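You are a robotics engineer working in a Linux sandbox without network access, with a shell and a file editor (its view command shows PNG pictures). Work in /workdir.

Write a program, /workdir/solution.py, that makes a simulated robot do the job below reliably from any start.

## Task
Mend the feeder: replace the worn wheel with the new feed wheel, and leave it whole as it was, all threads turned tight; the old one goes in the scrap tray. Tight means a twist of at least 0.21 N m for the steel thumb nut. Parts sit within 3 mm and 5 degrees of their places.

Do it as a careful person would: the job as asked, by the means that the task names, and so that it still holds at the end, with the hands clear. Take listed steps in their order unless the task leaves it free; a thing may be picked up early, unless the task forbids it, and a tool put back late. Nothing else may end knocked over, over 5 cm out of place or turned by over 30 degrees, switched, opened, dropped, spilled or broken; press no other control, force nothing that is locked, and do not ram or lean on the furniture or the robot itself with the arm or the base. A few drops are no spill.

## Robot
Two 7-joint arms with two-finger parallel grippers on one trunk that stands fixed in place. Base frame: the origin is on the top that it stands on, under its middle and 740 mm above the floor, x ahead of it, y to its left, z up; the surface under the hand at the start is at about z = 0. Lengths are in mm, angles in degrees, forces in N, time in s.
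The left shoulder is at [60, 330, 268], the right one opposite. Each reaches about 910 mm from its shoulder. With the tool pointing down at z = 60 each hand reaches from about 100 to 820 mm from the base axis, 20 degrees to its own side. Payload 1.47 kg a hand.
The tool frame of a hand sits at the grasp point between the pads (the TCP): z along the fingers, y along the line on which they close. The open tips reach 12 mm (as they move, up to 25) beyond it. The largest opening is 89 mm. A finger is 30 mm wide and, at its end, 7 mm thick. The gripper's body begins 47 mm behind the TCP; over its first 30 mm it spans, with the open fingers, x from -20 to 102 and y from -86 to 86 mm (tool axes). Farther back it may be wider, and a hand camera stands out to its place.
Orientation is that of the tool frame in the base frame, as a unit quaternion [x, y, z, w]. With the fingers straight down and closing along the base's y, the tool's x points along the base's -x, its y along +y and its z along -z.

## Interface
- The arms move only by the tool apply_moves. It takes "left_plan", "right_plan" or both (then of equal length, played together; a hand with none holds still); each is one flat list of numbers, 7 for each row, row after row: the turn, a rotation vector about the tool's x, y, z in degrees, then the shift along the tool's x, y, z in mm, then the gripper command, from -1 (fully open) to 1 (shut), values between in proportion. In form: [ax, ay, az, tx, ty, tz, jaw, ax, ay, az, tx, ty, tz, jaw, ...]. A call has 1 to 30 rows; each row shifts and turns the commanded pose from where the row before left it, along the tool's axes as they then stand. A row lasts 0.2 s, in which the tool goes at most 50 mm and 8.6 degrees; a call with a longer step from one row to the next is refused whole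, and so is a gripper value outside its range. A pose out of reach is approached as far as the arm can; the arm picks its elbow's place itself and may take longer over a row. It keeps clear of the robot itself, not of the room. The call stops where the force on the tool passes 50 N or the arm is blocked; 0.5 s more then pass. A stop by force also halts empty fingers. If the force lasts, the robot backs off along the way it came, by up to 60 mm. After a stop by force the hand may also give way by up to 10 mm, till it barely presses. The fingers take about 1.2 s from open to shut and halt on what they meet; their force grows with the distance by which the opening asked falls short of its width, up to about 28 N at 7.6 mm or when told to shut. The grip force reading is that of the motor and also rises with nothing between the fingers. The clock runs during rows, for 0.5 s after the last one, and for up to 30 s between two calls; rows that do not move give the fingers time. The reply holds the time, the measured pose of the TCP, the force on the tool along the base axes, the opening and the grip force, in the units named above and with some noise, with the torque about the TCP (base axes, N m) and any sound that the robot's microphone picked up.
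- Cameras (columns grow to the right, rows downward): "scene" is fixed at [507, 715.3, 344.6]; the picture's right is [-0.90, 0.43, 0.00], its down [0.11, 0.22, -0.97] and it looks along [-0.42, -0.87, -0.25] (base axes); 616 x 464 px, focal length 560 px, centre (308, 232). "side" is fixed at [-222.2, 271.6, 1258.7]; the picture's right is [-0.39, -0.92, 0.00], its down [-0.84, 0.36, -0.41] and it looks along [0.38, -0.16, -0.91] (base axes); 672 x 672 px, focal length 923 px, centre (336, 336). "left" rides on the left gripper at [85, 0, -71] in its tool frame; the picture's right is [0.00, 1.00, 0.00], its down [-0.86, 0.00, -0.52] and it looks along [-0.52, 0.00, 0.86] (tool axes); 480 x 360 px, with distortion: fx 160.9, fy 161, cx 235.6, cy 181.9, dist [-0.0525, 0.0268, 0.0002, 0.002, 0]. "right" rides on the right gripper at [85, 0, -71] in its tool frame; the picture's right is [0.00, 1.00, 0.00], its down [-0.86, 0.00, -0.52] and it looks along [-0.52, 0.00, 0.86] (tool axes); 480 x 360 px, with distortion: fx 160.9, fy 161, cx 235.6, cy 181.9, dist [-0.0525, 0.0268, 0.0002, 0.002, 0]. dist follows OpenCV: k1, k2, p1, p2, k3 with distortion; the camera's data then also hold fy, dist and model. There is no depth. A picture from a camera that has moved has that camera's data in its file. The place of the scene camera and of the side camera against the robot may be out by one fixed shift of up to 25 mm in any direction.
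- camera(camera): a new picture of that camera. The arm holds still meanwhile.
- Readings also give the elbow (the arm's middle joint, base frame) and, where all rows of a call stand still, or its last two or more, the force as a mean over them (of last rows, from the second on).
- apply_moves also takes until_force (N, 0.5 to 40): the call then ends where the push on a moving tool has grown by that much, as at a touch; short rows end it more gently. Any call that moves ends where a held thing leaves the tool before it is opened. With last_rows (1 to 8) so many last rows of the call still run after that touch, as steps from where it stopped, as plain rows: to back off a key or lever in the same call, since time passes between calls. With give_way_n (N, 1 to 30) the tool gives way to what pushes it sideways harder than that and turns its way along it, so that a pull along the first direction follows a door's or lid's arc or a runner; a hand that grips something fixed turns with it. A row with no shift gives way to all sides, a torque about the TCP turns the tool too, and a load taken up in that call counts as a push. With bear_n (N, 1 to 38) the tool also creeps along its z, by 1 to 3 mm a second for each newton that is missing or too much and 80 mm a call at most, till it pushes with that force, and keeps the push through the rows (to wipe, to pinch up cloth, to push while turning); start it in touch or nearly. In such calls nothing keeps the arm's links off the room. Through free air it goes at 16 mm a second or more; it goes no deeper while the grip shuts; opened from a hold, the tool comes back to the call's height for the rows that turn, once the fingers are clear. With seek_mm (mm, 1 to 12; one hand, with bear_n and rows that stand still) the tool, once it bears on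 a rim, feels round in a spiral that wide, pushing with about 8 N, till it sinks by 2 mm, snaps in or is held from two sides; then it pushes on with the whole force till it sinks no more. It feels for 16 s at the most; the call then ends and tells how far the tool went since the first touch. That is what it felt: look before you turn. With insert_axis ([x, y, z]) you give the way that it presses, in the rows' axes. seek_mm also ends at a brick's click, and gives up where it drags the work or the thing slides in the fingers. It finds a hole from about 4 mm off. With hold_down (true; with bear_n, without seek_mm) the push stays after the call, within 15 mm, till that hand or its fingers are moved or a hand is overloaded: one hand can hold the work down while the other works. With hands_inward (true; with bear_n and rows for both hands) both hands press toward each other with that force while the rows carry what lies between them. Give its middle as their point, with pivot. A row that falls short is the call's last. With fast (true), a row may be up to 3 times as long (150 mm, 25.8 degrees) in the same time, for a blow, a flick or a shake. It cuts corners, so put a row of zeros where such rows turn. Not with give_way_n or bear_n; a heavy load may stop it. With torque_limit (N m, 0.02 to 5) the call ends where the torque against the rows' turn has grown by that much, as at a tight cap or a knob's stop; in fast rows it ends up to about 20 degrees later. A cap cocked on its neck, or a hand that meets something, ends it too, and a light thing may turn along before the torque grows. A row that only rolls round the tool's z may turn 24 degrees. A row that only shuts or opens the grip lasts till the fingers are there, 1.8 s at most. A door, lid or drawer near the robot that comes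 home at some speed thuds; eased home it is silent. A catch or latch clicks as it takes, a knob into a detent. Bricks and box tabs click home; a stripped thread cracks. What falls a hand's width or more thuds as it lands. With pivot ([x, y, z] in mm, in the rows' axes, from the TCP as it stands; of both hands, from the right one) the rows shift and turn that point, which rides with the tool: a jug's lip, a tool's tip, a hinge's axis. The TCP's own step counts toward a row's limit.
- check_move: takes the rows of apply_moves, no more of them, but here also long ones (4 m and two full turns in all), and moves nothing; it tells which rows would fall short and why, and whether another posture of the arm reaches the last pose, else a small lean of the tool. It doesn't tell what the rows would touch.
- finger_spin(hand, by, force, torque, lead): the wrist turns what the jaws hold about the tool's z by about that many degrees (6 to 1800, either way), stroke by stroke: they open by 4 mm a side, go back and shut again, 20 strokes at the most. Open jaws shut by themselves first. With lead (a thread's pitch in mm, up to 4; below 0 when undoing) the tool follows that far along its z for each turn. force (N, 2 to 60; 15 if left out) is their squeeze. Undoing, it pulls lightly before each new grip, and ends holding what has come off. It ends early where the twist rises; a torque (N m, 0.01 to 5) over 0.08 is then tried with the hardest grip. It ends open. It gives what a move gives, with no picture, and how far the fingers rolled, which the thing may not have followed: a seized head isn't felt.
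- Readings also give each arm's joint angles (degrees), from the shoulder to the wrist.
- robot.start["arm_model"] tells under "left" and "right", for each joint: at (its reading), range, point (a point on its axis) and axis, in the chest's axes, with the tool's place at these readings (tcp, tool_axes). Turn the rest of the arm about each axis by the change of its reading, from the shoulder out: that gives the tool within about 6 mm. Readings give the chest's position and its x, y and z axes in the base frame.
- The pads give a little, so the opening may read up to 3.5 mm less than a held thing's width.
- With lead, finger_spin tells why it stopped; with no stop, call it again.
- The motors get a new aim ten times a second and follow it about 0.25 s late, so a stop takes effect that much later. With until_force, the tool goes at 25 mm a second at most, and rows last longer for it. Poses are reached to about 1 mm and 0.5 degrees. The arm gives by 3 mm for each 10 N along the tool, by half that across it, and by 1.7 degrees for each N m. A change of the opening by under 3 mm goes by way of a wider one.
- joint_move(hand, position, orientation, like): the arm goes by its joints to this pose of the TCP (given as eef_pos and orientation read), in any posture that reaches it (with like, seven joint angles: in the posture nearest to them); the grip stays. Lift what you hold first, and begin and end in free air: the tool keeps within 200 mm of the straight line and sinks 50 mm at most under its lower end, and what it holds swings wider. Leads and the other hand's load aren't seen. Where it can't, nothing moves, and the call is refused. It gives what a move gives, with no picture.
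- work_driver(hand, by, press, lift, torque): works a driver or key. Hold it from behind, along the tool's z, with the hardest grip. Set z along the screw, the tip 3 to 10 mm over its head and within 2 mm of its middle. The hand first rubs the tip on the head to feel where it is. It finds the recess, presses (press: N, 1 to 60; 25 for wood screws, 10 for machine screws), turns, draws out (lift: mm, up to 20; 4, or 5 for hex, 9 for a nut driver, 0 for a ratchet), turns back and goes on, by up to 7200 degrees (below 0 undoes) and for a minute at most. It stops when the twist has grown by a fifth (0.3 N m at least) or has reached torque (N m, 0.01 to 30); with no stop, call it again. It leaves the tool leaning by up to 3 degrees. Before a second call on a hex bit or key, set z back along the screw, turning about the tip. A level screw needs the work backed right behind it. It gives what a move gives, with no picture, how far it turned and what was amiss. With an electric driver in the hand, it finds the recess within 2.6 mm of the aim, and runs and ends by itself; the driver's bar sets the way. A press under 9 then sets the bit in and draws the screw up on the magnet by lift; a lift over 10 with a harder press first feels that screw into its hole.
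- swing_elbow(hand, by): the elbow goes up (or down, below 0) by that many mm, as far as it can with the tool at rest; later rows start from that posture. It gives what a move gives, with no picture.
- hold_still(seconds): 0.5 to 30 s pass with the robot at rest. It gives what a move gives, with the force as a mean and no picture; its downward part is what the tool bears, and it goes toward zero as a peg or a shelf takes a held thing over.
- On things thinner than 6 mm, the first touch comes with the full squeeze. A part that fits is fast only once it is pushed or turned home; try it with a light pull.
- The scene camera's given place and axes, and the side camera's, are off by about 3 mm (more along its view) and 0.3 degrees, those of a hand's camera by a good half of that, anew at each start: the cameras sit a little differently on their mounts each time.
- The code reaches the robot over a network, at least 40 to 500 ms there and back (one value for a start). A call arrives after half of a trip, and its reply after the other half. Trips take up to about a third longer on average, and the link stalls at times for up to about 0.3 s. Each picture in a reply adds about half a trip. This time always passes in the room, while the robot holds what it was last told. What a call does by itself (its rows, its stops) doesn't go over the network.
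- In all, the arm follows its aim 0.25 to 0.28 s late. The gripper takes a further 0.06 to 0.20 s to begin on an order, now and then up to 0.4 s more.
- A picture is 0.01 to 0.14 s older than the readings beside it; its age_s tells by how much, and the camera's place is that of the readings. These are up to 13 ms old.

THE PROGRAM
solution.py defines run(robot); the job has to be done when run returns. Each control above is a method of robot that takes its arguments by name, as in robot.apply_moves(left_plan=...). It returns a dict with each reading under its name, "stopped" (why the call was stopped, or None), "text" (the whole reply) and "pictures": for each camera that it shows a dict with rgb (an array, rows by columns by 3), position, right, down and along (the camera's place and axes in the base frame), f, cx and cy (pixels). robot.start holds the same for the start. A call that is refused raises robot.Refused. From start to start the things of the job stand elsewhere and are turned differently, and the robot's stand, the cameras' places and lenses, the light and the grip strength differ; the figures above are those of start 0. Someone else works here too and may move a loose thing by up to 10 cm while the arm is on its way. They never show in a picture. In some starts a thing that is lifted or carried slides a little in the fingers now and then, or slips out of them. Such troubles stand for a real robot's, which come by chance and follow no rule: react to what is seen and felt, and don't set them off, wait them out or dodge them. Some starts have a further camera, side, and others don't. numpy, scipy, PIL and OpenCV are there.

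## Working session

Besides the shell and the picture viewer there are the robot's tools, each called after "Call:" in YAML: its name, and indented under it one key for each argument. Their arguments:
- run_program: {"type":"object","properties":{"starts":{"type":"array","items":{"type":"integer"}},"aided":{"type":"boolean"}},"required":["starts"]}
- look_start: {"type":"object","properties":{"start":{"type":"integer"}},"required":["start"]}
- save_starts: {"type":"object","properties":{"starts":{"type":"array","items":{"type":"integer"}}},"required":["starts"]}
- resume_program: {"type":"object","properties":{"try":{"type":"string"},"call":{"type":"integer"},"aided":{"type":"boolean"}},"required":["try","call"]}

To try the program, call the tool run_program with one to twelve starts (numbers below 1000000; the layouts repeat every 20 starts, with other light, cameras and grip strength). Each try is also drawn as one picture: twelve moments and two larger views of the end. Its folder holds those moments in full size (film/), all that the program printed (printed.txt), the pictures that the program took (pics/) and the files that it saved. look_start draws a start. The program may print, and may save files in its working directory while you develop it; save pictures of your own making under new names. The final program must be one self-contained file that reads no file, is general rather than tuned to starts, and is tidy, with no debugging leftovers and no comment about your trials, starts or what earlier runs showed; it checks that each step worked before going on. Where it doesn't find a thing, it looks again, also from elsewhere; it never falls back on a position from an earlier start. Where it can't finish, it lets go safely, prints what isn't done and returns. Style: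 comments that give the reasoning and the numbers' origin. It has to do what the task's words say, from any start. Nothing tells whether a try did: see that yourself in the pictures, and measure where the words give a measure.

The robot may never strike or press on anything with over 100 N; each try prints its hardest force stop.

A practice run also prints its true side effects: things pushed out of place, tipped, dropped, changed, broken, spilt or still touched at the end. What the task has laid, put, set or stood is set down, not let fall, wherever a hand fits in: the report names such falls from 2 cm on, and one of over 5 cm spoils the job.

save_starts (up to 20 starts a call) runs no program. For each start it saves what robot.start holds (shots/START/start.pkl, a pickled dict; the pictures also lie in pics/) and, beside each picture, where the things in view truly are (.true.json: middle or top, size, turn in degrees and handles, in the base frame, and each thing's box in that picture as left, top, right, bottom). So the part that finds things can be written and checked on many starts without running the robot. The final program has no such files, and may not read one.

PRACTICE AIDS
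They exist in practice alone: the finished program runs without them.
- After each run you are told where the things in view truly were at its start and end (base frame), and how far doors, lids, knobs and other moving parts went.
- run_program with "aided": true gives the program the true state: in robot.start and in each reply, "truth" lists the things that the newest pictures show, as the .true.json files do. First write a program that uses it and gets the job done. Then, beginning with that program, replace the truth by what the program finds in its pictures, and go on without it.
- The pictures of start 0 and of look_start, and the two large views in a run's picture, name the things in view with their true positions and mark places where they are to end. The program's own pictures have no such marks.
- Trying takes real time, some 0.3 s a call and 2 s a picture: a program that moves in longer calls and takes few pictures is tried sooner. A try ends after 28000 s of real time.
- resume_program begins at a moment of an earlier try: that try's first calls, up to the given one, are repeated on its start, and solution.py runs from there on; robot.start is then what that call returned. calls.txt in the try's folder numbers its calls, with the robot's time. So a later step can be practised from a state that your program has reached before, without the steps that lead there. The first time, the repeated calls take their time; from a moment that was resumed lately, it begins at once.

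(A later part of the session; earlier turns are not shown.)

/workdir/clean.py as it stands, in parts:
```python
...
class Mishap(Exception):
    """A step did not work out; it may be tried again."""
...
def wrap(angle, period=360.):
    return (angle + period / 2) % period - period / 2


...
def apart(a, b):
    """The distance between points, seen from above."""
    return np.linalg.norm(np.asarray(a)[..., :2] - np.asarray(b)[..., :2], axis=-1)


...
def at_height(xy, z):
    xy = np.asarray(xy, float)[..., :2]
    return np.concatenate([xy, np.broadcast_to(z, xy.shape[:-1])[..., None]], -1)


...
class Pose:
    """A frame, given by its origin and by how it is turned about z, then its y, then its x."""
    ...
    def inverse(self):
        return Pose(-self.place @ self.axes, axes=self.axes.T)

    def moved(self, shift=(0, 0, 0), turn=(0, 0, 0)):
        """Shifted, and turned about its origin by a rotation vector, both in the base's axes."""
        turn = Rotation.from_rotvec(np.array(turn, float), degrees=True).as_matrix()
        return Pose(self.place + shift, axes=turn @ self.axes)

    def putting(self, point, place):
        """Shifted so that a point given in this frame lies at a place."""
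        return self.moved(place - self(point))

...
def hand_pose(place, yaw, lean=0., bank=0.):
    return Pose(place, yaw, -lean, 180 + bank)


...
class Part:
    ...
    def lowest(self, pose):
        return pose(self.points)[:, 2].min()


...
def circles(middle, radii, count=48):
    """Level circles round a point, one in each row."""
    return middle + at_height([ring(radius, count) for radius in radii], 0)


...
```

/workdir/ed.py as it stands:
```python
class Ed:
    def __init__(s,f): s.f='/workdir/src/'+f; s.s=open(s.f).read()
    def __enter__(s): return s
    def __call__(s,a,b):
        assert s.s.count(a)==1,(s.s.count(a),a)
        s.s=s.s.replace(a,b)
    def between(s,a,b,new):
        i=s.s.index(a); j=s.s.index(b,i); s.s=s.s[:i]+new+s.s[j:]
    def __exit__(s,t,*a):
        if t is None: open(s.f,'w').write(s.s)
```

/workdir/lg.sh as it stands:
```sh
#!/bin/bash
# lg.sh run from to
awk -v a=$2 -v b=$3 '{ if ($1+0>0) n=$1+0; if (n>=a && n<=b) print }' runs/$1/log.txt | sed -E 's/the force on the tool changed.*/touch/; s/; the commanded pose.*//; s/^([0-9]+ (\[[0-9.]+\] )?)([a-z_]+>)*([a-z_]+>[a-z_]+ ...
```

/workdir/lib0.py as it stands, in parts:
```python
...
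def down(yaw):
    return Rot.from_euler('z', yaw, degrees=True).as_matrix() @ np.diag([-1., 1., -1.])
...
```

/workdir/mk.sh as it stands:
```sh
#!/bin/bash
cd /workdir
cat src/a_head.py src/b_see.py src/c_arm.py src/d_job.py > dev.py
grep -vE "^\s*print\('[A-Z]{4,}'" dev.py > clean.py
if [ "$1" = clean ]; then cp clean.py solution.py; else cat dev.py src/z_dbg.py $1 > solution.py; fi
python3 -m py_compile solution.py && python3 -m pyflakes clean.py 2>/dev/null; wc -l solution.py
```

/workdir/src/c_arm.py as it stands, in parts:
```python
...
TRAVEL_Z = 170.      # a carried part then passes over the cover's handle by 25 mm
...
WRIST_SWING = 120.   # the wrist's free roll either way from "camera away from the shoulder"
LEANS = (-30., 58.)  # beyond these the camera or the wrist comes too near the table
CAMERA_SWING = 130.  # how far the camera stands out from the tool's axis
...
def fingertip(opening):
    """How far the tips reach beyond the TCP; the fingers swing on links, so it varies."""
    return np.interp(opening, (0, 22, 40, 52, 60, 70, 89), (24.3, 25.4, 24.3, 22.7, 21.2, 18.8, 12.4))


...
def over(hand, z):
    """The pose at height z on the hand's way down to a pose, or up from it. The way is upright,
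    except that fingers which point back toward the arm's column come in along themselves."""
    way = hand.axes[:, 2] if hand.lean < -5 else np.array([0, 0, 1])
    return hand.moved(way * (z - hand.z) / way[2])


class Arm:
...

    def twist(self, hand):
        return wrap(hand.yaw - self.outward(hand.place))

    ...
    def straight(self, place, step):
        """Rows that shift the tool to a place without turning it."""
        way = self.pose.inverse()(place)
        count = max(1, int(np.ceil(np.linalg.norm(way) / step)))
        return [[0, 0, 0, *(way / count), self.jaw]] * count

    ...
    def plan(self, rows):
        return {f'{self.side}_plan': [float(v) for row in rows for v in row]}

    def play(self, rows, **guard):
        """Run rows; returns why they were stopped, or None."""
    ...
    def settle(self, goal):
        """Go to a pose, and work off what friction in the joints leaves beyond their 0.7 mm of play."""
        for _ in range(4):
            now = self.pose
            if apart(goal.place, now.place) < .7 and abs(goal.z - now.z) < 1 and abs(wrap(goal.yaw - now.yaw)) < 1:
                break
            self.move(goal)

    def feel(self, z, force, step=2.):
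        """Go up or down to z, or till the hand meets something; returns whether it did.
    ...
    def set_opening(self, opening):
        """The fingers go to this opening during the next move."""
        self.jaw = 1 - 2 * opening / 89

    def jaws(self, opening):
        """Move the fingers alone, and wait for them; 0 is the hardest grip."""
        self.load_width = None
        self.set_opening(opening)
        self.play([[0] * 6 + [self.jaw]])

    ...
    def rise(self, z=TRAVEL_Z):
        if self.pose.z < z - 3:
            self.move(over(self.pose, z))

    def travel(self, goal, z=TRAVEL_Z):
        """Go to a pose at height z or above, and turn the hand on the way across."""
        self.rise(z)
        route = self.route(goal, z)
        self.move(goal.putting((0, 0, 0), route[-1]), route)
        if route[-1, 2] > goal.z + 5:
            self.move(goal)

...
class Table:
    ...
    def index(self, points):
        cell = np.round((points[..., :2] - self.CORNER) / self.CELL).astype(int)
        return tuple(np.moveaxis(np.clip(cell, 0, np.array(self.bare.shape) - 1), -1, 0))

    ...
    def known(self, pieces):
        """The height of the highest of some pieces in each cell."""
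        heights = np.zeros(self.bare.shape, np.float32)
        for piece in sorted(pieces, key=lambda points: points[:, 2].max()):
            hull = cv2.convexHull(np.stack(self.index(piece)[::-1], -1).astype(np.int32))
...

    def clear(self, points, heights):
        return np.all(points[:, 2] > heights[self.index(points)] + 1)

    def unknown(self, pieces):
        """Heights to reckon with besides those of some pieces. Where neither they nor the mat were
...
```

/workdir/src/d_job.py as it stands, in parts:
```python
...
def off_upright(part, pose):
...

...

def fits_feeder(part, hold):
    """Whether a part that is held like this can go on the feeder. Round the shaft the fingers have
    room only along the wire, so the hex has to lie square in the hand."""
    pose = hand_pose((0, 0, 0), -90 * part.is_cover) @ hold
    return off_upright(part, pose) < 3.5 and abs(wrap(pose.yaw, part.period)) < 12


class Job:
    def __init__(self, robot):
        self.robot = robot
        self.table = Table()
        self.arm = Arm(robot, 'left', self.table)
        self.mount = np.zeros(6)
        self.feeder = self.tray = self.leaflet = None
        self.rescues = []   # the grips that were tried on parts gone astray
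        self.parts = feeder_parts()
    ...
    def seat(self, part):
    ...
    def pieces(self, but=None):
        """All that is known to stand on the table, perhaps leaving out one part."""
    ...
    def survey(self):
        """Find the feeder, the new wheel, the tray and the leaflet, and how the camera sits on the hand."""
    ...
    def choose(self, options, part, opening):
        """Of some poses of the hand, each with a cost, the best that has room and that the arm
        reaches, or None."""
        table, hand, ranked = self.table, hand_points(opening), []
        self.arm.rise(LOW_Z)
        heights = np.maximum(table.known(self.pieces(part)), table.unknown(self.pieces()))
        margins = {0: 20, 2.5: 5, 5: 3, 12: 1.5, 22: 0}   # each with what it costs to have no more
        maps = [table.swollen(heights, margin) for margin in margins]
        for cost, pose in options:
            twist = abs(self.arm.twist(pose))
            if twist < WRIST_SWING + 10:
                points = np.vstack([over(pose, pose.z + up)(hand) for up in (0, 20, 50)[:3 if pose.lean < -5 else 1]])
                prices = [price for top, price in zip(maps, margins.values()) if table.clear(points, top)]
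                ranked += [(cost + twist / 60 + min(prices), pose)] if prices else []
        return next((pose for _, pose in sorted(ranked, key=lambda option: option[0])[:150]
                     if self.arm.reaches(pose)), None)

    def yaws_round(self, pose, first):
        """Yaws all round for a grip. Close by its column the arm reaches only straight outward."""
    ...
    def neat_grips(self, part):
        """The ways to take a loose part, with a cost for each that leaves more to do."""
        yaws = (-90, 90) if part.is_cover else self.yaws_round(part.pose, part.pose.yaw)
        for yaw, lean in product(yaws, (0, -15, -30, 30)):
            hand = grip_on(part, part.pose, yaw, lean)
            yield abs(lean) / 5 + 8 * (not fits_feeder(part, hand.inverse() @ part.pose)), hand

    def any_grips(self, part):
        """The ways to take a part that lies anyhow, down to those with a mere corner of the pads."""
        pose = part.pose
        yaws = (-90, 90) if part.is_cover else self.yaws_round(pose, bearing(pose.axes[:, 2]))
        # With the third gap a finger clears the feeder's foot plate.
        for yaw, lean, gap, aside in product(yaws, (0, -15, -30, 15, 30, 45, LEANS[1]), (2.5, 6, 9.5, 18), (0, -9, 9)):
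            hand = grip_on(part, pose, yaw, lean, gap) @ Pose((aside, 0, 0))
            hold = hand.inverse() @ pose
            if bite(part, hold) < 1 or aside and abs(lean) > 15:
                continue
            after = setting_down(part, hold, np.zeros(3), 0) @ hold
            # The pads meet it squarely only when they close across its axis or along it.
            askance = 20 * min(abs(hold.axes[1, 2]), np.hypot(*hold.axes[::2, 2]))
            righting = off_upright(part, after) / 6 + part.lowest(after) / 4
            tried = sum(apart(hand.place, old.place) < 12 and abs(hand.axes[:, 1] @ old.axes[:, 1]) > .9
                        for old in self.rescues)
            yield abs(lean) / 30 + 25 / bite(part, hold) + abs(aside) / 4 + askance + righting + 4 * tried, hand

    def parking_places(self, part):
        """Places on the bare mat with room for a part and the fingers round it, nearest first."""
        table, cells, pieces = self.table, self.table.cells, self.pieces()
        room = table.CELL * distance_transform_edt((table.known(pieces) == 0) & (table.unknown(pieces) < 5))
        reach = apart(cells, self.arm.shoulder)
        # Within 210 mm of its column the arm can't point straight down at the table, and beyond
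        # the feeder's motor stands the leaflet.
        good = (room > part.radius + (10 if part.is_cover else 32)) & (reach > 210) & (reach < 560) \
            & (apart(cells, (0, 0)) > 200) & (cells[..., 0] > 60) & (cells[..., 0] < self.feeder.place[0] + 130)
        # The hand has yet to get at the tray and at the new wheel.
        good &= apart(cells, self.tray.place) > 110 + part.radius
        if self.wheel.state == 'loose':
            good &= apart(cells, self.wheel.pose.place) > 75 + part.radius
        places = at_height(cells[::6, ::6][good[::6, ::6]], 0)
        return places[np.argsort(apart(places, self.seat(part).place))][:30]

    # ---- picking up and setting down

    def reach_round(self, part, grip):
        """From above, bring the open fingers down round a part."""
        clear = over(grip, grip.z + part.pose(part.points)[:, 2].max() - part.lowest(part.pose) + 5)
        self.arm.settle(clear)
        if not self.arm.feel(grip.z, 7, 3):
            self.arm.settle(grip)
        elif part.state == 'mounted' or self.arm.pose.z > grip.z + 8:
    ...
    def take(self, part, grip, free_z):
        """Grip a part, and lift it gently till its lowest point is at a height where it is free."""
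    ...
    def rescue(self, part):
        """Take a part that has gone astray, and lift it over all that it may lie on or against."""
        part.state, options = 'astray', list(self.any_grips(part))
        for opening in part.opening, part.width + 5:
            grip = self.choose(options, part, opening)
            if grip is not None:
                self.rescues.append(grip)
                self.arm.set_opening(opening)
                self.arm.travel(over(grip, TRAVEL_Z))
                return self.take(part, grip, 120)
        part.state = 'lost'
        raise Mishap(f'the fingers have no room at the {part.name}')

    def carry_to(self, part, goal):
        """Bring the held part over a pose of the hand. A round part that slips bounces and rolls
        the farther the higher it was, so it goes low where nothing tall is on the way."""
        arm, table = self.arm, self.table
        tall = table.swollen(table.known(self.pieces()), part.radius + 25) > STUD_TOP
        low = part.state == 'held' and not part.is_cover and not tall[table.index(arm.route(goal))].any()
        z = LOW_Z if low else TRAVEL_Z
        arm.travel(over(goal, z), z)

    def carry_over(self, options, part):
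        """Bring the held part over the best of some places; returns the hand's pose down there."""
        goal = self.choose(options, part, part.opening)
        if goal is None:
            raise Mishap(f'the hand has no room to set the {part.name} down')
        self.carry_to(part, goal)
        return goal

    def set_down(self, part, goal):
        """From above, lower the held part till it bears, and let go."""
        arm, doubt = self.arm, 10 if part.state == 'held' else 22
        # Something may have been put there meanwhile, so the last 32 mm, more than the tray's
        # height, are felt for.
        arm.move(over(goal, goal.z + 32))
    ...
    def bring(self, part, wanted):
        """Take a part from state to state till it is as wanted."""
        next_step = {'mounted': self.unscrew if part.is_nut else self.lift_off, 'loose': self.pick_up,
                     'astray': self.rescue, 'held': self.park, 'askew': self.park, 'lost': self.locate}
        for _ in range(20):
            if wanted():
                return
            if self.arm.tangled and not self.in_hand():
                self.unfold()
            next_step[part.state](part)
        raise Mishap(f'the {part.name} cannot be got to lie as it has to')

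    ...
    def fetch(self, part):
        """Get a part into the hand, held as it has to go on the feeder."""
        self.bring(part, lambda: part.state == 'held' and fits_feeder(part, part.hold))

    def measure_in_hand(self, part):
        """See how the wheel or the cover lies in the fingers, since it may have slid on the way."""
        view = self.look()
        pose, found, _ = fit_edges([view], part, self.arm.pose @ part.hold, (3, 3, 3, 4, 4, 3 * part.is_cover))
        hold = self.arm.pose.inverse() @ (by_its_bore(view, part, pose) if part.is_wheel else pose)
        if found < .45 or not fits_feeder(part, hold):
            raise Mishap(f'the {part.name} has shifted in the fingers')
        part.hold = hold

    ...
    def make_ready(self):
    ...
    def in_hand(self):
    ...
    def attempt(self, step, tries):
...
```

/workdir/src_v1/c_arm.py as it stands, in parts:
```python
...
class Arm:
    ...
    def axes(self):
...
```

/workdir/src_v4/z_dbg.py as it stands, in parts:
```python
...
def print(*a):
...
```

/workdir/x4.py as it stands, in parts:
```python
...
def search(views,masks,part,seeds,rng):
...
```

```bash
cd /workdir; cat > e44.py <<'E'
from ed import Ed
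with Ed('c_arm.py') as e:
    e('''    def twist(self, hand):''','''    def cramp(self, hand):
        """By how much the wrist is so near the shoulder that the elbow has to swing out and down."""
        return max(0., 280 - np.linalg.norm(hand((0, 0, -WRIST_BACK)) - (*self.shoulder, SHOULDER_Z)))

    def twist(self, hand):''')
    e('''LEANS = (-30., 58.)''','''SHOULDER_Z = 268.
WRIST_BACK = 247.    # from the TCP to the wrist's joints
LEANS = (-30., 58.)''')
    e('''    def clear(self, points, heights):''','''    def room(self, pieces):
        """How far each cell is from some pieces and from all else that stands on the mat."""
        return self.CELL * distance_transform_edt((self.known(pieces) == 0) & (self.unknown(pieces) < 5))

    def clear(self, points, heights):''')
with Ed('d_job.py') as e:
    e.between('def fits_feeder','class Job','''def misfit(part, hold):
    """Below 1 if a part that is held like this can go on the feeder. Round the shaft the fingers
    have room only along the wire, so the hex has to lie square in the hand."""
    pose = hand_pose((0, 0, 0), -90 * part.is_cover) @ hold
    return max(off_upright(part, pose) / 3.5, abs(wrap(pose.yaw, part.period)) / 12)


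''')
    e('8 * (not fits_feeder(part, hand.inverse() @ part.pose))','8 * min(1, misfit(part, hand.inverse() @ part.pose))')
    e("and fits_feeder(part, part.hold))","and misfit(part, part.hold) < 1)")
    e("or not fits_feeder(part, hold):","or misfit(part, hold) > 1:")
    e('''                ranked += [(cost + twist / 60 + min(prices), pose)] if prices else []
''','''                # A hand that leans back toward its shoulder is at its most cramped on the way down.
                cramp = self.arm.cramp(over(pose, 100)) if pose.lean > 5 else 0
                ranked += [(cost + twist / 60 + cramp / 8 + min(prices), pose)] if prices else []
''')
    e('''            righting = off_upright(part, after) / 6 + part.lowest(after) / 4
''','''            # A nut that is let go farther from upright than this falls back on its head.
            righting = off_upright(part, after) / 6 + 25 * (off_upright(part, after) > 106) + part.lowest(after) / 4
''')
    e.between('''        """Places on the bare mat with room''','''        reach = apart''','''        """The best places on the bare mat with room for a part and the fingers round it."""
        cells, room = self.table.cells, self.table.room(self.pieces())
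''')
    e.between('''        places = at_height(cells[::6''','''    # ---- picking up and setting down''','''        cost = apart(cells, self.seat(part).place)
        if part.state == 'askew':
            # It may roll, and it may have to be taken again with the hand leaning either way.
            cost = cost / 8 + np.abs(reach - 400) / 3 - np.minimum(room, 120)
        cells, cost = (array[::6, ::6][good[::6, ::6]] for array in (cells, cost))
        return at_height(cells[np.argsort(cost)[:30]], 0)

''')
    e('''                return self.take(part, grip, 120)
        part.state = 'lost'
        raise Mishap(f'the fingers have no room at the {part.name}')
''','''                return self.take(part, grip, 120)
        self.draw_out(part)

    def draw_out(self, part):
        """Draw a part out of a nook, with the shut fingertips pressed on its top."""
        arm, table, points = self.arm, self.table, part.pose(part.points)
        top = points[points[:, 2] > points[:, 2].max() - 2].mean(0)
        lines = circles(top, range(10, 51, 5), 24)
        way = lines[-1, np.sqrt(table.room(self.pieces(part)))[table.index(lines)].sum(0).argmax()] - top
        options = []
        for yaw, lean, along in product(self.yaws_round(part.pose, 0), (0, -15, -30, 30, 45, LEANS[1]), (0, 5, 10)):
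            lowest_edge = -15 * np.sign(lean), 0, fingertip(0)
            options.append((along + abs(lean) / 30, hand_pose(top, yaw, lean).putting(lowest_edge, top + along * way / 50)))
        press = self.choose(options, part, 0)
        part.state = 'lost'
        print('DRAW', top, way, press and (press.place, press.yaw, press.lean))
        if press is None:
            raise Mishap(f'the fingers have no room at the {part.name}')
        arm.set_opening(0)
        arm.travel(over(press, TRAVEL_Z))
        arm.settle(over(press, press.z + 10))
        arm.feel(press.z - 5, 3.5)
        arm.play(arm.straight(arm.pose.place + way, 4), bear_n=3, insert_axis=(-arm.pose.axes[2]).tolist())
        part.pose = part.pose.moved(way / 2)
        arm.rise()
''')
    e('''            if self.arm.tangled and not self.in_hand():''','''            if part.state == 'astray' or self.arm.tangled and not self.in_hand():''')
E
python3 e44.py; cat > src/z_p2.py <<'E'


# ---- resume: survey, then get a lost nut back
def _run(robot):
    job = Job(robot); job.make_ready(); job.survey()
    for nut, (state, xy) in zip(job.nuts, _NUTS):
        nut.state = state
        if xy: nut.pose = Pose([*xy, 0])
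    for nut in job.nuts:
        if nut.state == 'lost': print('result', job.attempt(partial(job.take_off, nut), 3), nut.pose.place)
E
(cat src/z_p2.py; echo "_NUTS=[('loose',(202,-56)),('lost',(120,250))]") > v/p.py; ./mk.sh v/p.py; tail -5 runs/027_start100/calls.txt; grep -nE 'Trouble|LOCATE|DROP' runs/025_start76/log.txt runs/026_start91/log.txt runs/026_start93/log.txt | cut -c1-150
```

```text
1683 solution.py
269 455.4 s apply_moves
270 455.5 s camera
271 465.2 s apply_moves
272 466.2 s apply_moves
273 467.9 s joint_move
runs/025_start76/log.txt:84:## DROP first thumb nut [-44.29 -67.27 170.  ]
runs/025_start76/log.txt:86:## Trouble: the part slipped in the fingers.
runs/025_start76/log.txt:101:## LOCATE first thumb nut [ 98.97 265.24  11.  ] 0 0 0.43
runs/025_start76/log.txt:112:## LOCATE first thumb nut [ 98.76 266.23  11.  ] 0 0 0.65
runs/025_start76/log.txt:172:## DROP second thumb nut [-55.71  53.8  170.4 ]
runs/025_start76/log.txt:174:## Trouble: the part slipped in the fingers.
runs/025_start76/log.txt:189:## LOCATE second thumb nut [264.17 184.6   20.8 ] 90 -178 0.29
runs/025_start76/log.txt:214:## LOCATE second thumb nut [-37.74  64.74   5.  ] 180 29 0.52
runs/025_start76/log.txt:215:## Trouble: the fingers have no room at the second thumb nut.
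runs/025_start76/log.txt:231:## LOCATE second thumb nut [-38.41  64.72   5.  ] 180 5 0.52
runs/025_start76/log.txt:232:## Trouble: the fingers have no room at the second thumb nut.
runs/025_start76/log.txt:248:## LOCATE second thumb nut [-38.    64.67   5.  ] 180 14 0.54
runs/025_start76/log.txt:249:## Trouble: the fingers have no room at the second thumb nut.
runs/025_start76/log.txt:265:## LOCATE second thumb nut [-38.56  64.77   5.  ] 180 -54 0.53
runs/025_start76/log.txt:266:## Trouble: the fingers have no room at the second thumb nut.
runs/025_start76/log.txt:282:## LOCATE second thumb nut [-36.76  66.82  11.  ] 0 0 0.5
runs/025_start76/log.txt:310:## DROP collar [-23.54   0.07 121.18]
runs/025_start76/log.txt:312:## Trouble: the part slipped in the fingers.
runs/025_start76/log.txt:328:## LOCATE collar [319.38 180.84  74.5 ] 0 0 0.74
runs/025_start76/log.txt:354:## Trouble: the part slipped in the fingers.
runs/025_start76/log.txt:369:## LOCATE worn wheel [315.39  12.08   9.  ] 0 0 0.72
runs/025_start76/log.txt:379:## LOCATE worn wheel [315.83  12.11   9.  ] 0 0 0.69
runs/025_start76/log.txt:412:## DROP feed wheel [-152.39 -128.18  148.  ]
runs/025_start76/log.txt:414:## Trouble: the part slipped in the fingers.
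runs/025_start76/log.txt:429:## LOCATE feed wheel [211.97  32.52  24.8 ] 90 161 0.76
runs/025_start76/log.txt:454:## LOCATE feed wheel [350.52   3.36   9.  ] 0 0 0.7
runs/025_start76/log.txt:468:## Trouble: the feed wheel has shifted in the fingers.
runs/025_start76/log.txt:489:## LOCATE feed wheel [348.9    7.27   9.  ] 0 0 0.7
runs/025_start76/log.txt:504:## Trouble: the feed wheel has shifted in the fingers.
runs/025_start76/log.txt:525:## LOCATE feed wheel [350.54   5.43   9.  ] 0 0 0.7
runs/025_start76/log.txt:538:## Trouble: the feed wheel has shifted in the fingers.
runs/025_start76/log.txt:559:## LOCATE feed wheel [351.17   3.34   9.  ] 0 0 0.71
runs/025_start76/log.txt:574:## Trouble: the feed wheel has shifted in the fingers.
runs/025_start76/log.txt:595:## LOCATE feed wheel [349.43   5.22  13.  ] 19 -158 0.7
runs/025_start76/log.txt:623:## LOCATE feed wheel [348.57   8.16   9.  ] 0 0 0.71
runs/025_start76/log.txt:684:## DROP cover [  5.51 233.62  65.  ]
runs/025_start76/log.txt:686:## Trouble: the part slipped in the fingers.
runs/025_start76/log.txt:701:## LOCATE cover [349.06 410.8    2.  ] 0 0 0.91
runs/025_start76/log.txt:731:## Trouble: the fingers have no room at the first thumb nut.
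runs/025_start76/log.txt:745:## LOCATE first thumb nut [ 98.67 266.34  11.  ] 0 0 0.63
runs/025_start76/log.txt:748:## Trouble: the fingers have no room at the first thumb nut.
runs/025_start76/log.txt:762:## LOCATE first thumb nut [ 99.07 266.2   11.  ] 0 0 0.65
runs/025_start76/log.txt:765:## Trouble: the fingers have no room at the first thumb nut.
runs/025_start76/log.txt:779:## LOCATE first thumb nut [ 98.8  266.26  11.  ] 0 0 0.64
runs/025_start76/log.txt:783:## Trouble: the fingers have no room at the first thumb nut.
runs/025_start76/log.txt:797:## LOCATE first thumb nut [ 98.66 266.52  11.  ] 0 0 0.62
runs/025_start76/log.txt:801:## Trouble: the fingers have no room at the first thumb nut.
runs/025_start76/log.txt:815:## LOCATE first thumb nut [ 99.09 266.01  11.  ] 0 0 0.63
runs/025_start76/log.txt:818:## Trouble: the fingers have no room at the first thumb nut.
runs/026_start91/log.txt:200:## DROP feed wheel [-207.52 -125.36  113.12]
runs/026_start91/log.txt:202:## Trouble: the part slipped in the fingers.
runs/026_start91/log.txt:218:## LOCATE feed wheel [139.59 -71.92   9.  ] 0 0 0.8
runs/026_start91/log.txt:285:## DROP cover [ 37.49  83.44 170.7 ]
runs/026_start91/log.txt:287:## Trouble: the part slipped in the fingers.
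runs/026_start91/log.txt:302:## LOCATE cover [448.06 222.78   6.64] 6 71 0.73
runs/026_start91/log.txt:312:## LOCATE cover [448.48 223.19   5.46] 5 71 0.82
runs/026_start91/log.txt:338:## LOCATE cover [439.88 304.14   2.  ] 0 0 0.9
runs/026_start91/log.txt:441:## DROP second thumb nut [-37.35 155.79 137.  ]
runs/026_start91/log.txt:443:## Trouble: the part slipped in the fingers.
runs/026_start91/log.txt:459:## LOCATE second thumb nut [ 95.8  400.84   5.  ] 180 -169 0.33
runs/026_start91/log.txt:469:## LOCATE second thumb nut [ 94.87 400.57   5.  ] 180 -68 0.53
runs/026_start91/log.txt:474:## Trouble: the fingers have no room at the second thumb nut.
runs/026_start91/log.txt:488:## LOCATE second thumb nut [ 94.63 400.75   5.  ] 180 -97 0.52
runs/026_start91/log.txt:492:## Trouble: the fingers have no room at the second thumb nut.
runs/026_start91/log.txt:506:## LOCATE second thumb nut [ 94.63 400.64   5.  ] 180 -131 0.52
runs/026_start91/log.txt:510:## Trouble: the fingers have no room at the second thumb nut.
runs/026_start91/log.txt:524:## LOCATE second thumb nut [ 94.65 400.75   5.  ] 180 -172 0.54
runs/026_start91/log.txt:528:## Trouble: the fingers have no room at the second thumb nut.
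runs/026_start91/log.txt:542:## LOCATE second thumb nut [ 94.73 400.84   5.  ] 180 2 0.54
runs/026_start91/log.txt:547:## Trouble: the fingers have no room at the second thumb nut.
runs/026_start93/log.txt:148:## DROP cover [ 48.63 237.87 170.  ]
runs/026_start93/log.txt:150:## Trouble: the part slipped in the fingers.
runs/026_start93/log.txt:165:## LOCATE cover [240.72 367.16   2.  ] 0 0 0.91
runs/026_start93/log.txt:176:## LOCATE cover [240.24 367.19   2.  ] 0 0 0.9
runs/026_start93/log.txt:236:## DROP feed wheel [-98.16  28.61 138.3 ]
runs/026_start93/log.txt:238:## Trouble: the part slipped in the fingers.
runs/026_start93/log.txt:254:## LOCATE feed wheel [ 67.21 165.06   9.  ] 0 0 0.71
runs/026_start93/log.txt:265:## LOCATE feed wheel [ 67.58 164.41   9.  ] 0 0 0.79
runs/026_start93/log.txt:369:## DROP first thumb nut [  -4.93 -137.26  137.  ]
runs/026_start93/log.txt:371:## Trouble: the part slipped in the fingers.
runs/026_start93/log.txt:387:## LOCATE first thumb nut [456.09  13.46   5.  ] 180 11 0.21
runs/026_start93/log.txt:411:## LOCATE first thumb nut [524.39  23.81  13.02] 50 -10 0.24
runs/026_start93/log.txt:422:## LOCATE first thumb nut [519.88 232.21  12.8 ] 90 178 0.22
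runs/026_start93/log.txt:433:## LOCATE first thumb nut [395.67  93.07  12.8 ] 90 175 0.27
runs/026_start93/log.txt:444:## LOCATE first thumb nut [450.7   40.42  13.02] 50 -19 0.25
runs/026_start93/log.txt:455:## LOCATE first thumb nut [394.72 -41.88  12.8 ] 90 180 0.22
runs/026_start93/log.txt:457:## Trouble: the first thumb nut is nowhere to be seen.
runs/026_start93/log.txt:471:## LOCATE first thumb nut [412.87 -49.73  12.8 ] 90 -80 0.19
runs/026_start93/log.txt:495:## LOCATE first thumb nut [418.48  80.87  13.02] 50 52 0.2
runs/026_start93/log.txt:506:## LOCATE first thumb nut [514.97  -0.03   5.  ] 180 115 0.26
runs/026_start93/log.txt:517:## LOCATE first thumb nut [435.49  29.58  13.02] 50 -126 0.19
runs/026_start93/log.txt:528:## LOCATE first thumb nut [489.84 -27.03  12.8 ] 90 72 0.3
runs/026_start93/log.txt:539:## LOCATE first thumb nut [560.35 265.04  12.8 ] 90 -81 0.33
runs/026_start93/log.txt:542:## Trouble: the left arm did not get to [490. -28.  75.]: stopped in row 2 (left hand): the force on the tool passed its 
runs/026_start93/log.txt:550:## Trouble: the left arm did not get to [490. -28.  75.]: stopped in row 3 (left hand): the force on the tool passed its 
runs/026_start93/log.txt:558:## Trouble: the left arm did not get to [490. -28.  75.]: stopped in row 3 (left hand): the force on the tool passed its 
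runs/026_start93/log.txt:566:## Trouble: the left arm did not get to [490. -28.  75.]: stopped in row 3 (left hand): the force on the tool passed its 
```

Call:
resume_program:
  try: "027_start100"
  call: 273
  aided: true

```text
start 100: the program ran to its end; ended at 594 s after 234 calls; force stops 0; side effects: none; picture: runs/030_start100/film.png
truly, at the start (base frame, mm): feeder cover middle [193.0, 130.0, 98.0], turned -90.0 degrees; feed wheel middle [303.0, 8.0, 9.0], turned -126.0 degrees; pinch roller middle [223.0, 130.0, 57.0], turned -90.0 degrees; steel thumb nut middle [162.0, 202.0, 97.0], turned -90.0 degrees; steel thumb nut middle [162.0, 58.0, 97.0], turned -90.0 degrees; worn wheel middle [170.0, 130.0, 57.0], turned -90.0 degrees; scrap tray top [258.0, -168.0, 4.0], turned -69.0 degrees; leaflet middle [493.0, 121.0, 133.0], turned -86.0 degrees; scrap tray middle [258.0, -168.0, 14.0], turned -69.0 degrees
truly, at the end (base frame, mm): feeder cover middle [193.0, 130.0, 97.0], turned -90.0 degrees; feed wheel middle [303.0, 8.0, 9.0], turned -126.0 degrees; pinch roller middle [223.0, 130.0, 57.0], turned -90.0 degrees; steel thumb nut middle [105.0, 258.0, 13.0], turned 6.0 degrees; steel thumb nut middle [202.0, -56.0, 8.0], turned 0.0 degrees; worn wheel middle [170.0, 130.0, 57.0], turned -90.0 degrees; scrap tray top [258.0, -168.0, 4.0], turned -69.0 degrees; leaflet middle [493.0, 121.0, 133.0], turned -86.0 degrees; scrap tray middle [258.0, -168.0, 14.0], turned -69.0 degrees
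[518 #88] Trouble: the fingers have no room at the second thumb nut.
[553 #161] Trouble: the fingers have no room at the second thumb nut.
[589 #234] Trouble: the fingers have no room at the second thumb nut.
[589 #234] result False [105.6 266.6  12.8]
```

```bash
cd /workdir; grep -E '##' runs/030_start100/log.txt | cut -c1-200; ./lg.sh 030_start100 25 90 | cut -c1-150 | head -70 | sed -E 's/reaches CHK : //; s/\(row [0-9]+: //' | awk '{printf "%s | ", $0} END{print ""}' | sed -E 's/(rescue|draw_out)>choose>//g; s/the arm would meet the robot.s body/BODY/g' | cut -c1-3500
```

```text
## SEARCH 0.6 92 [(np.float64(0.45), 0, 0), (np.float64(0.52), 50, -1), (np.float64(0.59), 90, -1), (np.float64(0.37), 180, 0)]
## LOCATE second thumb nut [106.39 255.59  12.8 ] 90 -87 0.59
## DRAW [106.39 255.59  25.86] [43.3 25.   0. ] None
## Trouble: the fingers have no room at the second thumb nut.
## SEARCH 0.6 84 [(np.float64(0.45), 0, 0), (np.float64(0.5), 50, -1), (np.float64(0.59), 90, -1), (np.float64(0.37), 180, 0)]
## LOCATE second thumb nut [105.91 255.68  12.8 ] 90 -88 0.59
## DRAW [105.91 255.68  25.86] [43.3 25.   0. ] None
## Trouble: the fingers have no room at the second thumb nut.
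## SEARCH 0.59 91 [(np.float64(0.46), 0, 0), (np.float64(0.51), 50, -1), (np.float64(0.58), 90, -1), (np.float64(0.36), 180, 0)]
## LOCATE second thumb nut [105.86 255.6   12.8 ] 90 -89 0.58
## DRAW [105.86 255.6   25.86] [43.3 25.   0. ] None
## Trouble: the fingers have no room at the second thumb nut.
## result False [105.6 266.6  12.8]
25 locate>views_round>look PIC 7 [(' cover', 193, 130, 97, -90, 1), (' wheel', 303, 8, 9, -126, 0), ('mb nut', 105, 258, 13, 6, 90), ('mb nut', 202, - | 27 [505.3] views_round>travel>move [199.4, 207.0, 170.6] h-1.8 tl [-0.1  0. ] F [0.0, 1.1, 0.6] w 88.8 J 39,-64,3,171,2,73,37   | 28 locate>views_round>look PIC 8 [(' cover', 193, 130, 97, -90, 1), (' wheel', 303, 8, 9, -126, 0), ('mb nut', 105, 258, 13, 6, 90), ('mb nut', 202, - | 30 [508.3] views_round>travel>move [220.0, 238.6, 171.3] h80.3 tl [0.1 0.1] F [0.2, 0.4, 0.6] w 88.8 J 14,-67,15,171,14,75,96   | 31 locate>views_round>look PIC 9 [(' cover', 193, 130, 97, -90, 1), (' wheel', 303, 8, 9, -126, 0), ('mb nut', 105, 258, 13, 6, 90), ('mb nut', 202, - | ## SEARCH 0.6 92 [((0.45), 0, 0), ((0.52), 50, -1), ((0.59), 90, -1), ((0.37), 180, 0)] | ## LOCATE second thumb nut [106.39 255.59  12.8 ] 90 -87 0.59 | 32 [515.7] take_off>unfold>unfold [218.2, 237.2, 350.4] h80.3 tl [ 0.2 -0. ] F [-0.3, 1.1, -0.5] w 88.8 J 10,-59,10,139,8,100,96   | 33 [516.7] take_off>unfold>unfold [260.6, 216.6, 348.5] h80.3 tl [0.  0.2] F [0.4, 0.4, 0.5] w 88.8 J 8,-50,12,135,9,94,97   | 34 [518.5] take_off>unfold>unfold [290.4, 100.2, 350.5] h-0.0 tl [-0.2  0.2] F [0.4, -0.8, -0.4] w 88.8 J 43,-29,2,124,1,85,44   | 35 row 7, 8, 9 BODY; short by 16.0 mm and 2.0  | 36 row 7, 8, 9 BODY; short by 20.0 mm and 4.0  | 37 row 10 BODY; short by 49.0 mm and 0.0 degr | 38 row 11 BODY; short by 75.0 mm and 0.0 degr | 39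 row 9 BODY; short by 87.0 mm and 0.0 degree | 40 row 7, 8, 9 BODY; short by 17.0 mm and 3.0  | 41 row 7, 8, 9, 10, 11 BODY; short by 27.0 mm  | 42 row 8 BODY; short by 80.0 mm and 0.0 degree | 43 row 6, 7, 8, 9, 10 BODY; short by 3.0 mm an | 44 row 11 BODY; short by 83.0 mm and 0.0 degr | 45 row 8 BODY; short by 105.0 mm and 0.0 degre | 46 row 6, 7, 8, 9 BODY; short by 53.0 mm and 1 | 47 row 7, 8, 9 BODY; short by 21.0 mm and 4.0  | 48 row 6, 7, 8, 9 BODY; short by 56.0 mm and 1 | 49 row 7, 8, 9, 10, 11 BODY; short by 31.0 mm  | 50 row 6, 7, 8, 9 BODY; short by 53.0 mm and 9 | 51 row 6, 7, 8, 9, 10 BODY; short by 7.0 mm an | 52 row 8 BODY; short by 97.0 mm and 0.0 degree | 53 row 11 BODY; short by 85.0 mm and 0.0 degr | 54 row 7, 8, 9 BODY; short by 17.0 mm and 3.0  | 55 row 8, 9, 10, 11, 12 BODY; short by 38.0 mm | 56 row 6, 7, 8, 9 BODY; short by 53.0 mm and 1 | 57 row 7, 8, 9 BODY; short by 24.0 mm and 5.0  | 58 row 6, 7, 8, 9 BODY; short by 51.0 mm and 1 | 59 row 8 BODY; short by 80.0 mm and 0.0 degree | 60 row 5, 6, 7, 8, 9 BODY; short by 4.0 mm and | 61 row 6, 7, 8, 9 BODY; short by 54.0 mm and 1 | 62 row 6, 7, 8, 9, 10 BODY; short by 5.0 mm an | 63 row 6, 7, 8, 9, 10 BODY; short by 19.0 mm a | 64 row 7, 8, 9, 10, 11 BODY; short by 31.0 mm  | 65 row 6, 7, 8, 9, 10 BODY; short by 9.0 mm an | 66 row 6, 7, 8, 9 BODY; short by 55.0 mm and 1 | 67 row 6, 7, 8, 9, 10 BODY; short by 9.0 mm an | 68 row 8, 9 BODY; short by 33.0 mm and 6.0 deg | 69 row 8 BODY; short by 76.0 mm and 0.0 degree | 70 row 8 BODY; short by 113.0 mm and 0.0 degre | 71 row 13 BODY; short by 113.0 mm and 0.0 deg | 72 row 6, 7, 8, 9 BODY; short by 42.0 mm and 1 | 73 row 6, 7, 8, 9, 10 BODY; short by 18.0 mm a | 74 row 6, 7, 8, 9 BODY; short by 51.0 mm and 1 | 75 row 6, 7, 8, 9 BODY; short by 52.0 mm and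 9 | 76 row 8, 9, 10, 11, 12 BODY; short by 40.0 mm | 77 row 6, 7, 8, 9, 10 BODY; short by 12.0 mm a | 78 row 5, 6, 7, 8, 9 BODY; short by 4.0 mm and | 79 row 6, 7, 8, 9 BODY; short by 53.0 mm and 0 | 80 row 10 BODY; short by 48.0 mm and
```

```bash
cd /workdir; cat > v/p.py <<'E'


def _run(robot):
    import re
    job = Job(robot); job.make_ready(); arm = job.arm; arm.jaws(0)
    for b in (-58, 20):
        u = np.array([np.cos(np.radians(b)), np.sin(np.radians(b))])
        for lean, bank in ((0, 0), (-15, 0), (-30, 0), (-45, 0), (30, 0), (58, 0), (0, 25), (0, -25), (0, 45), (0, -45), (-25, 30), (-25, -30)):
            out = []
            for twist in (-125, -90, -45, 0, 45, 90, 125):
                P = lambda r, z: hand_pose((0, 0, 0), b + twist, lean, bank).putting((0, 0, 24), [*(arm.shoulder + r * u), z])
                rows = arm.rows(arm.way(P(260, 200), (), 80., 25.) + [P(260, 20), P(150, 20), P(50, 20)])
                t = robot.check_move(**arm.plan(rows))['text']
                m = re.search(r'row ([0-9, ]+) \(row (\d+): (.*?); short by ([0-9.]+) mm and ([0-9.]+)', t)
                if not m: out.append('  ok'); continue
                out.append('%3d%s' % (50 + float(m[4]), m[3][0]) if int(m[2]) == len(rows) else '   -')
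            _bi.print(b, '%4d %4d' % (lean, bank), *out)
    _bi.print(t)
E
./mk.sh v/p.py
```

```text
1690 solution.py
```

Call:
resume_program:
  try: "027_start100"
  call: 273
  aided: true

```text
start 100: the program ran to its end; ended at 483 s after 175 calls; force stops 0; side effects: none; picture: runs/031_start100/film.png
truly, at the start (base frame, mm): feeder cover middle [193.0, 130.0, 98.0], turned -90.0 degrees; feed wheel middle [303.0, 8.0, 9.0], turned -126.0 degrees; pinch roller middle [223.0, 130.0, 57.0], turned -90.0 degrees; steel thumb nut middle [162.0, 202.0, 97.0], turned -90.0 degrees; steel thumb nut middle [162.0, 58.0, 97.0], turned -90.0 degrees; worn wheel middle [170.0, 130.0, 57.0], turned -90.0 degrees; scrap tray top [258.0, -168.0, 4.0], turned -69.0 degrees; leaflet middle [493.0, 121.0, 133.0], turned -86.0 degrees; scrap tray middle [258.0, -168.0, 14.0], turned -69.0 degrees
truly, at the end (base frame, mm): feeder cover middle [193.0, 130.0, 97.0], turned -90.0 degrees; feed wheel middle [303.0, 8.0, 9.0], turned -126.0 degrees; pinch roller middle [223.0, 130.0, 57.0], turned -90.0 degrees; steel thumb nut middle [105.0, 258.0, 13.0], turned 6.0 degrees; steel thumb nut middle [202.0, -56.0, 8.0], turned 0.0 degrees; worn wheel middle [170.0, 130.0, 57.0], turned -90.0 degrees; scrap tray top [258.0, -168.0, 4.0], turned -69.0 degrees; leaflet middle [493.0, 121.0, 133.0], turned -86.0 degrees; scrap tray middle [258.0, -168.0, 14.0], turned -69.0 degrees
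-58    0    0    -    -    -    -    -    -    -
-58  -15    0    - 151j 108j  93j 108j    -    -
-58  -30    0    - 111t  85t  87t  84t 127t    -
-58  -45    0    -    -  84t  87t  87t 126t    -
-58   30    0  93t 125t    -    -    - 118j  94t
-58   58    0  83t 116t    -    -    -    - 138t
-58    0   25    -    -    - 119j 102t  89j  93t
-58    0  -25  87t  87t  87t 132j    -    -    -
-58    0   45    -    -    -    -  83t  81t  80t
-58    0  -45  80t  79t  82t  93t    -    -    -
-58  -25   30    -    - 110t  85t  87t  86t 108t
-58  -25  -30  97t  81t  85t  88t 125t    -    -
20    0    0    -    -    -    -    -    -    -
20  -15    0    -    - 108j 100t 108j    -    -
20  -30    0    - 133t  96t  96t  96t 127t    -
20  -45    0    - 124t  96t  94t  93t 117t    -
20   30    0  99t 128t    -    -    - 134t 100t
20   58    0  95t 106t    -    -    - 115t  92t
20    0   25    -    -    - 138t  96t  96t  96t
20    0  -25  96t  93t  96t 131t    -    -    -
20    0   45    -    -    -  99t  93t  90t  89t
20    0  -45  92t  86t  91t  99t    -    -    -
20  -25   30    -    - 121t  96t  96t  92t 110t
20  -25  -30 115t  90t  95t  96t 119t    -    -
left hand would fall short: row 7, 8, 9, 10 (row 7: joint 2, 4 at its end (1 is at the shoulder); short by 6.0 mm and 3.0 degrees; no clear posture reaches the last pose from here)
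```

```bash
cd /workdir; for f in runs/027*/log.txt runs/029*/log.txt; do grep -n 'slipped in the fingers' $f | cut -d: -f1 | while read n; do echo "${f:5:12} $(sed -n "$((n-3)),$((n-1))p" $f | grep -v CHK | grep -v PIC | sed -E 's/^[0-9]+ \[[0-9.]+\] //; s/^([a-z_]+>)*([a-z_]+>[a-z_]+>[a-z_]+)/\2/; s/ h-?[0-9.]+ tl.* w / w/; s/ J [-0-9,]+//; s/STOP.*//; s/\{.*/ thud/; s/\.[0-9]//g' | tr '\n' '|') $(sed -n "$n,\$p" $f | grep -m1 LOCATE | cut -c10-70)"; done; done
```

```text
027_start100 carry_to>travel>move [198, -39, 137] w27 g 23  |park>set_down>move [200, -40, 62] w23 g 0  |park>set_down>feel [201, -39, 59] w0 g 17 |  first thumb nut [202.37 -56.45  11.  ] 0 0 0.73
027_start100 choose>rise>move [163, 202, 137] w25 g 22  |carry_to>travel>move [276, 304, 137] w25 g 1   thud|park>set_down>move [273, 304, 108] w0 g 18 |  second thumb nut [106.81 255.78  12.8 ] 90 -82 0.55
027_start101 take_off>unscrew>feel [261, 108, 131] w27 g 28  |choose>rise>move [261, 108, 137] w27 g 28  |carry_to>travel>move [259, 5, 136] w0 g 20  |  first thumb nut [159.08  72.76  12.8 ] 90 120 0.51
027_start102 take>close_on>jaws [226, 460, 32] w11 g 28   thud|pick_up>take>feel [227, 460, 45] w11 g 28   thud|travel>rise>move [226, 462, 170] w0 g 21 |  cover [227.79 461.95   2.  ] 0 0 0.92
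027_start102 take>close_on>jaws [226, 464, 33] w12 g 28   thud|pick_up>take>feel [225, 464, 44] w12 g 28   thud|travel>rise>move [227, 463, 170] w6 g 1   thud|  cover [227.12 457.2    2.  ] 0 0 0.92
027_start103 pick_up>take>feel [137, -67, 37] w51 g 20  |travel>rise>move [137, -68, 136] w51 g 20  |carry_to>travel>move [177, 50, 138] w0 g 11 |  feed wheel [183.55 -45.58   9.  ] 0 0 0.81
027_start104 take>close_on>jaws [275, 305, 28] w28 g 28  |pick_up>take>feel [276, 305, 39] w28 g 27  |travel>rise>move [275, 305, 137] w0 g 11  |  second thumb nut [251.01 319.47   5.  ] 180 61 0.77
027_start104 travel>rise>move [275, 287, 170] w27 g 27  |carry_to>travel>move [338, 299, 170] w0 g 16 |  second thumb nut [465.83 296.44  13.02] 50 113 0.47
027_start106 lift_off>take>feel [219, 180, 125] w52 g 27  |choose>rise>move [219, 180, 136] w52 g 27  |carry_to>travel>move [196, -24, 137] w0 g 16 |  worn wheel [199.58 -42.58   9.  ] 0 0 0.84
027_start108 reach_round>settle>move [320, 80, 73] w66 g 0  |take>close_on>jaws [320, 80, 73] w51 g 27  |lift_off>take>feel [320, 79, 119] w0 g 18 |  worn wheel [320.17  79.98  57.  ] 0 0 0.76
027_start108 take>close_on>jaws [397, 354, 32] w12 g 27  |pick_up>take>feel [397, 354, 44] w12 g 27  |travel>rise>move [394, 355, 167] w0 g 22 |  cover [397.55 353.19   2.  ] 0 0 0.92
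027_start111 take_off>unscrew>feel [312, 7, 130] w27 g 27  |choose>rise>move [312, 8, 137] w27 g 27  |carry_to>travel>move [219, 18, 136] w0 g 22 |  first thumb nut [248.82 -40.72  13.02] 50 133 0.68
029_start113 pick_up>take>feel [244, -147, 38] w50 g 5  |travel>rise>move [244, -145, 136] w50 g 22  |carry_to>travel>move [209, -25, 137] w17 g 1 |  feed wheel [202.99 -48.98  18.79] 163 -150 0.75
029_start114 take>close_on>jaws [304, 63, 29] w28 g 28  |pick_up>take>feel [306, 64, 39] w28 g 28  |travel>rise>move [305, 63, 137] w9 g 1  |  first thumb nut [175.84  50.57   5.  ] 180 -139 0.67
029_start115 take>close_on>jaws [378, 379, 32] w11 g 28  |pick_up>take>feel [378, 379, 45] w11 g 4  |travel>rise>move [376, 378, 170] w0 g 23 |  cover [378.42 375.83   2.  ] 0 0 0.91
029_start115 take>close_on>jaws [377, 379, 32] w12 g 28  |pick_up>take>feel [378, 379, 44] w12 g 28  |travel>rise>move [379, 379, 161] w0 g 22 |  cover [377.34 379.37   2.  ] 0 0 0.91
```

```bash
cd /workdir; cat > e45.py <<'E'
from ed import Ed
with Ed('d_job.py') as e:
    e.between('''        self.draw_out(part)
''','''    def carry_to''','''        part.state = 'lost'
        raise Mishap(f'the fingers have no room at the {part.name}')

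''')
E
python3 e45.py; sed -n '/def parking_places/,/picking up/p' src/d_job.py; (cat src/z_p2.py; echo "_NUTS=[('lost',(175,50)),('loose',(261,441))]") > v/p.py; sed -i 's/job.attempt(partial(job.take_off, nut), 3)/job.attempt(partial(job.fetch, nut), 3)/' v/p.py; sed -i 's/job = Job(robot); job.make_ready(); job.survey()/job = Job(robot); job.make_ready(); job.survey(); job.wheel.state = "mounted"; job.wheel.pose = job.seat(job.wheel)/' v/p.py; sed -i 's/^def _run(robot):/_see = Job.see\ndef _see2(job, part, view, reach):\n    if part is job.wheel: part.pose = Pose((0, 0, 0)); return True\n    return _see(job, part, view, reach)\nJob.see = _see2\ndef _run(robot):/' v/p.py; ./mk.sh v/p.py; sed -n 345,362p runs/029_start114/calls.txt
```

```text
    def parking_places(self, part):
        """The best places on the bare mat with room for a part and the fingers round it."""
        cells, room = self.table.cells, self.table.room(self.pieces())
        reach = apart(cells, self.arm.shoulder)
        # Within 210 mm of its column the arm can't point straight down at the table, and beyond
        # the feeder's motor stands the leaflet.
        good = (room > part.radius + (10 if part.is_cover else 32)) & (reach > 210) & (reach < 560) \
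            & (apart(cells, (0, 0)) > 200) & (cells[..., 0] > 60) & (cells[..., 0] < self.feeder.place[0] + 130)
        # The hand has yet to get at the tray and at the new wheel.
        good &= apart(cells, self.tray.place) > 110 + part.radius
        if self.wheel.state == 'loose':
            good &= apart(cells, self.wheel.pose.place) > 75 + part.radius
        cost = apart(cells, self.seat(part).place)
        if part.state == 'askew':
            # It may roll, and it may have to be taken again with the hand leaning either way.
            cost = cost / 8 + np.abs(reach - 400) / 3 - np.minimum(room, 120)
        cells, cost = (array[::6, ::6][good[::6, ::6]] for array in (cells, cost))
        return at_height(cells[np.argsort(cost)[:30]], 0)

    # ---- picking up and setting down
1666 solution.py
345 577.0 s check_move
346 579.6 s apply_moves
347 579.7 s camera
348 586.3 s check_move
349 593.0 s apply_moves
350 594.0 s apply_moves
351 594.0 s camera
352 594.3 s check_move
353 596.7 s apply_moves
354 596.7 s camera
355 596.9 s check_move
356 599.8 s apply_moves
357 599.9 s camera
358 600.2 s check_move
359 602.8 s apply_moves
360 602.9 s camera
361 611.2 s check_move
362 614.9 s apply_moves
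```

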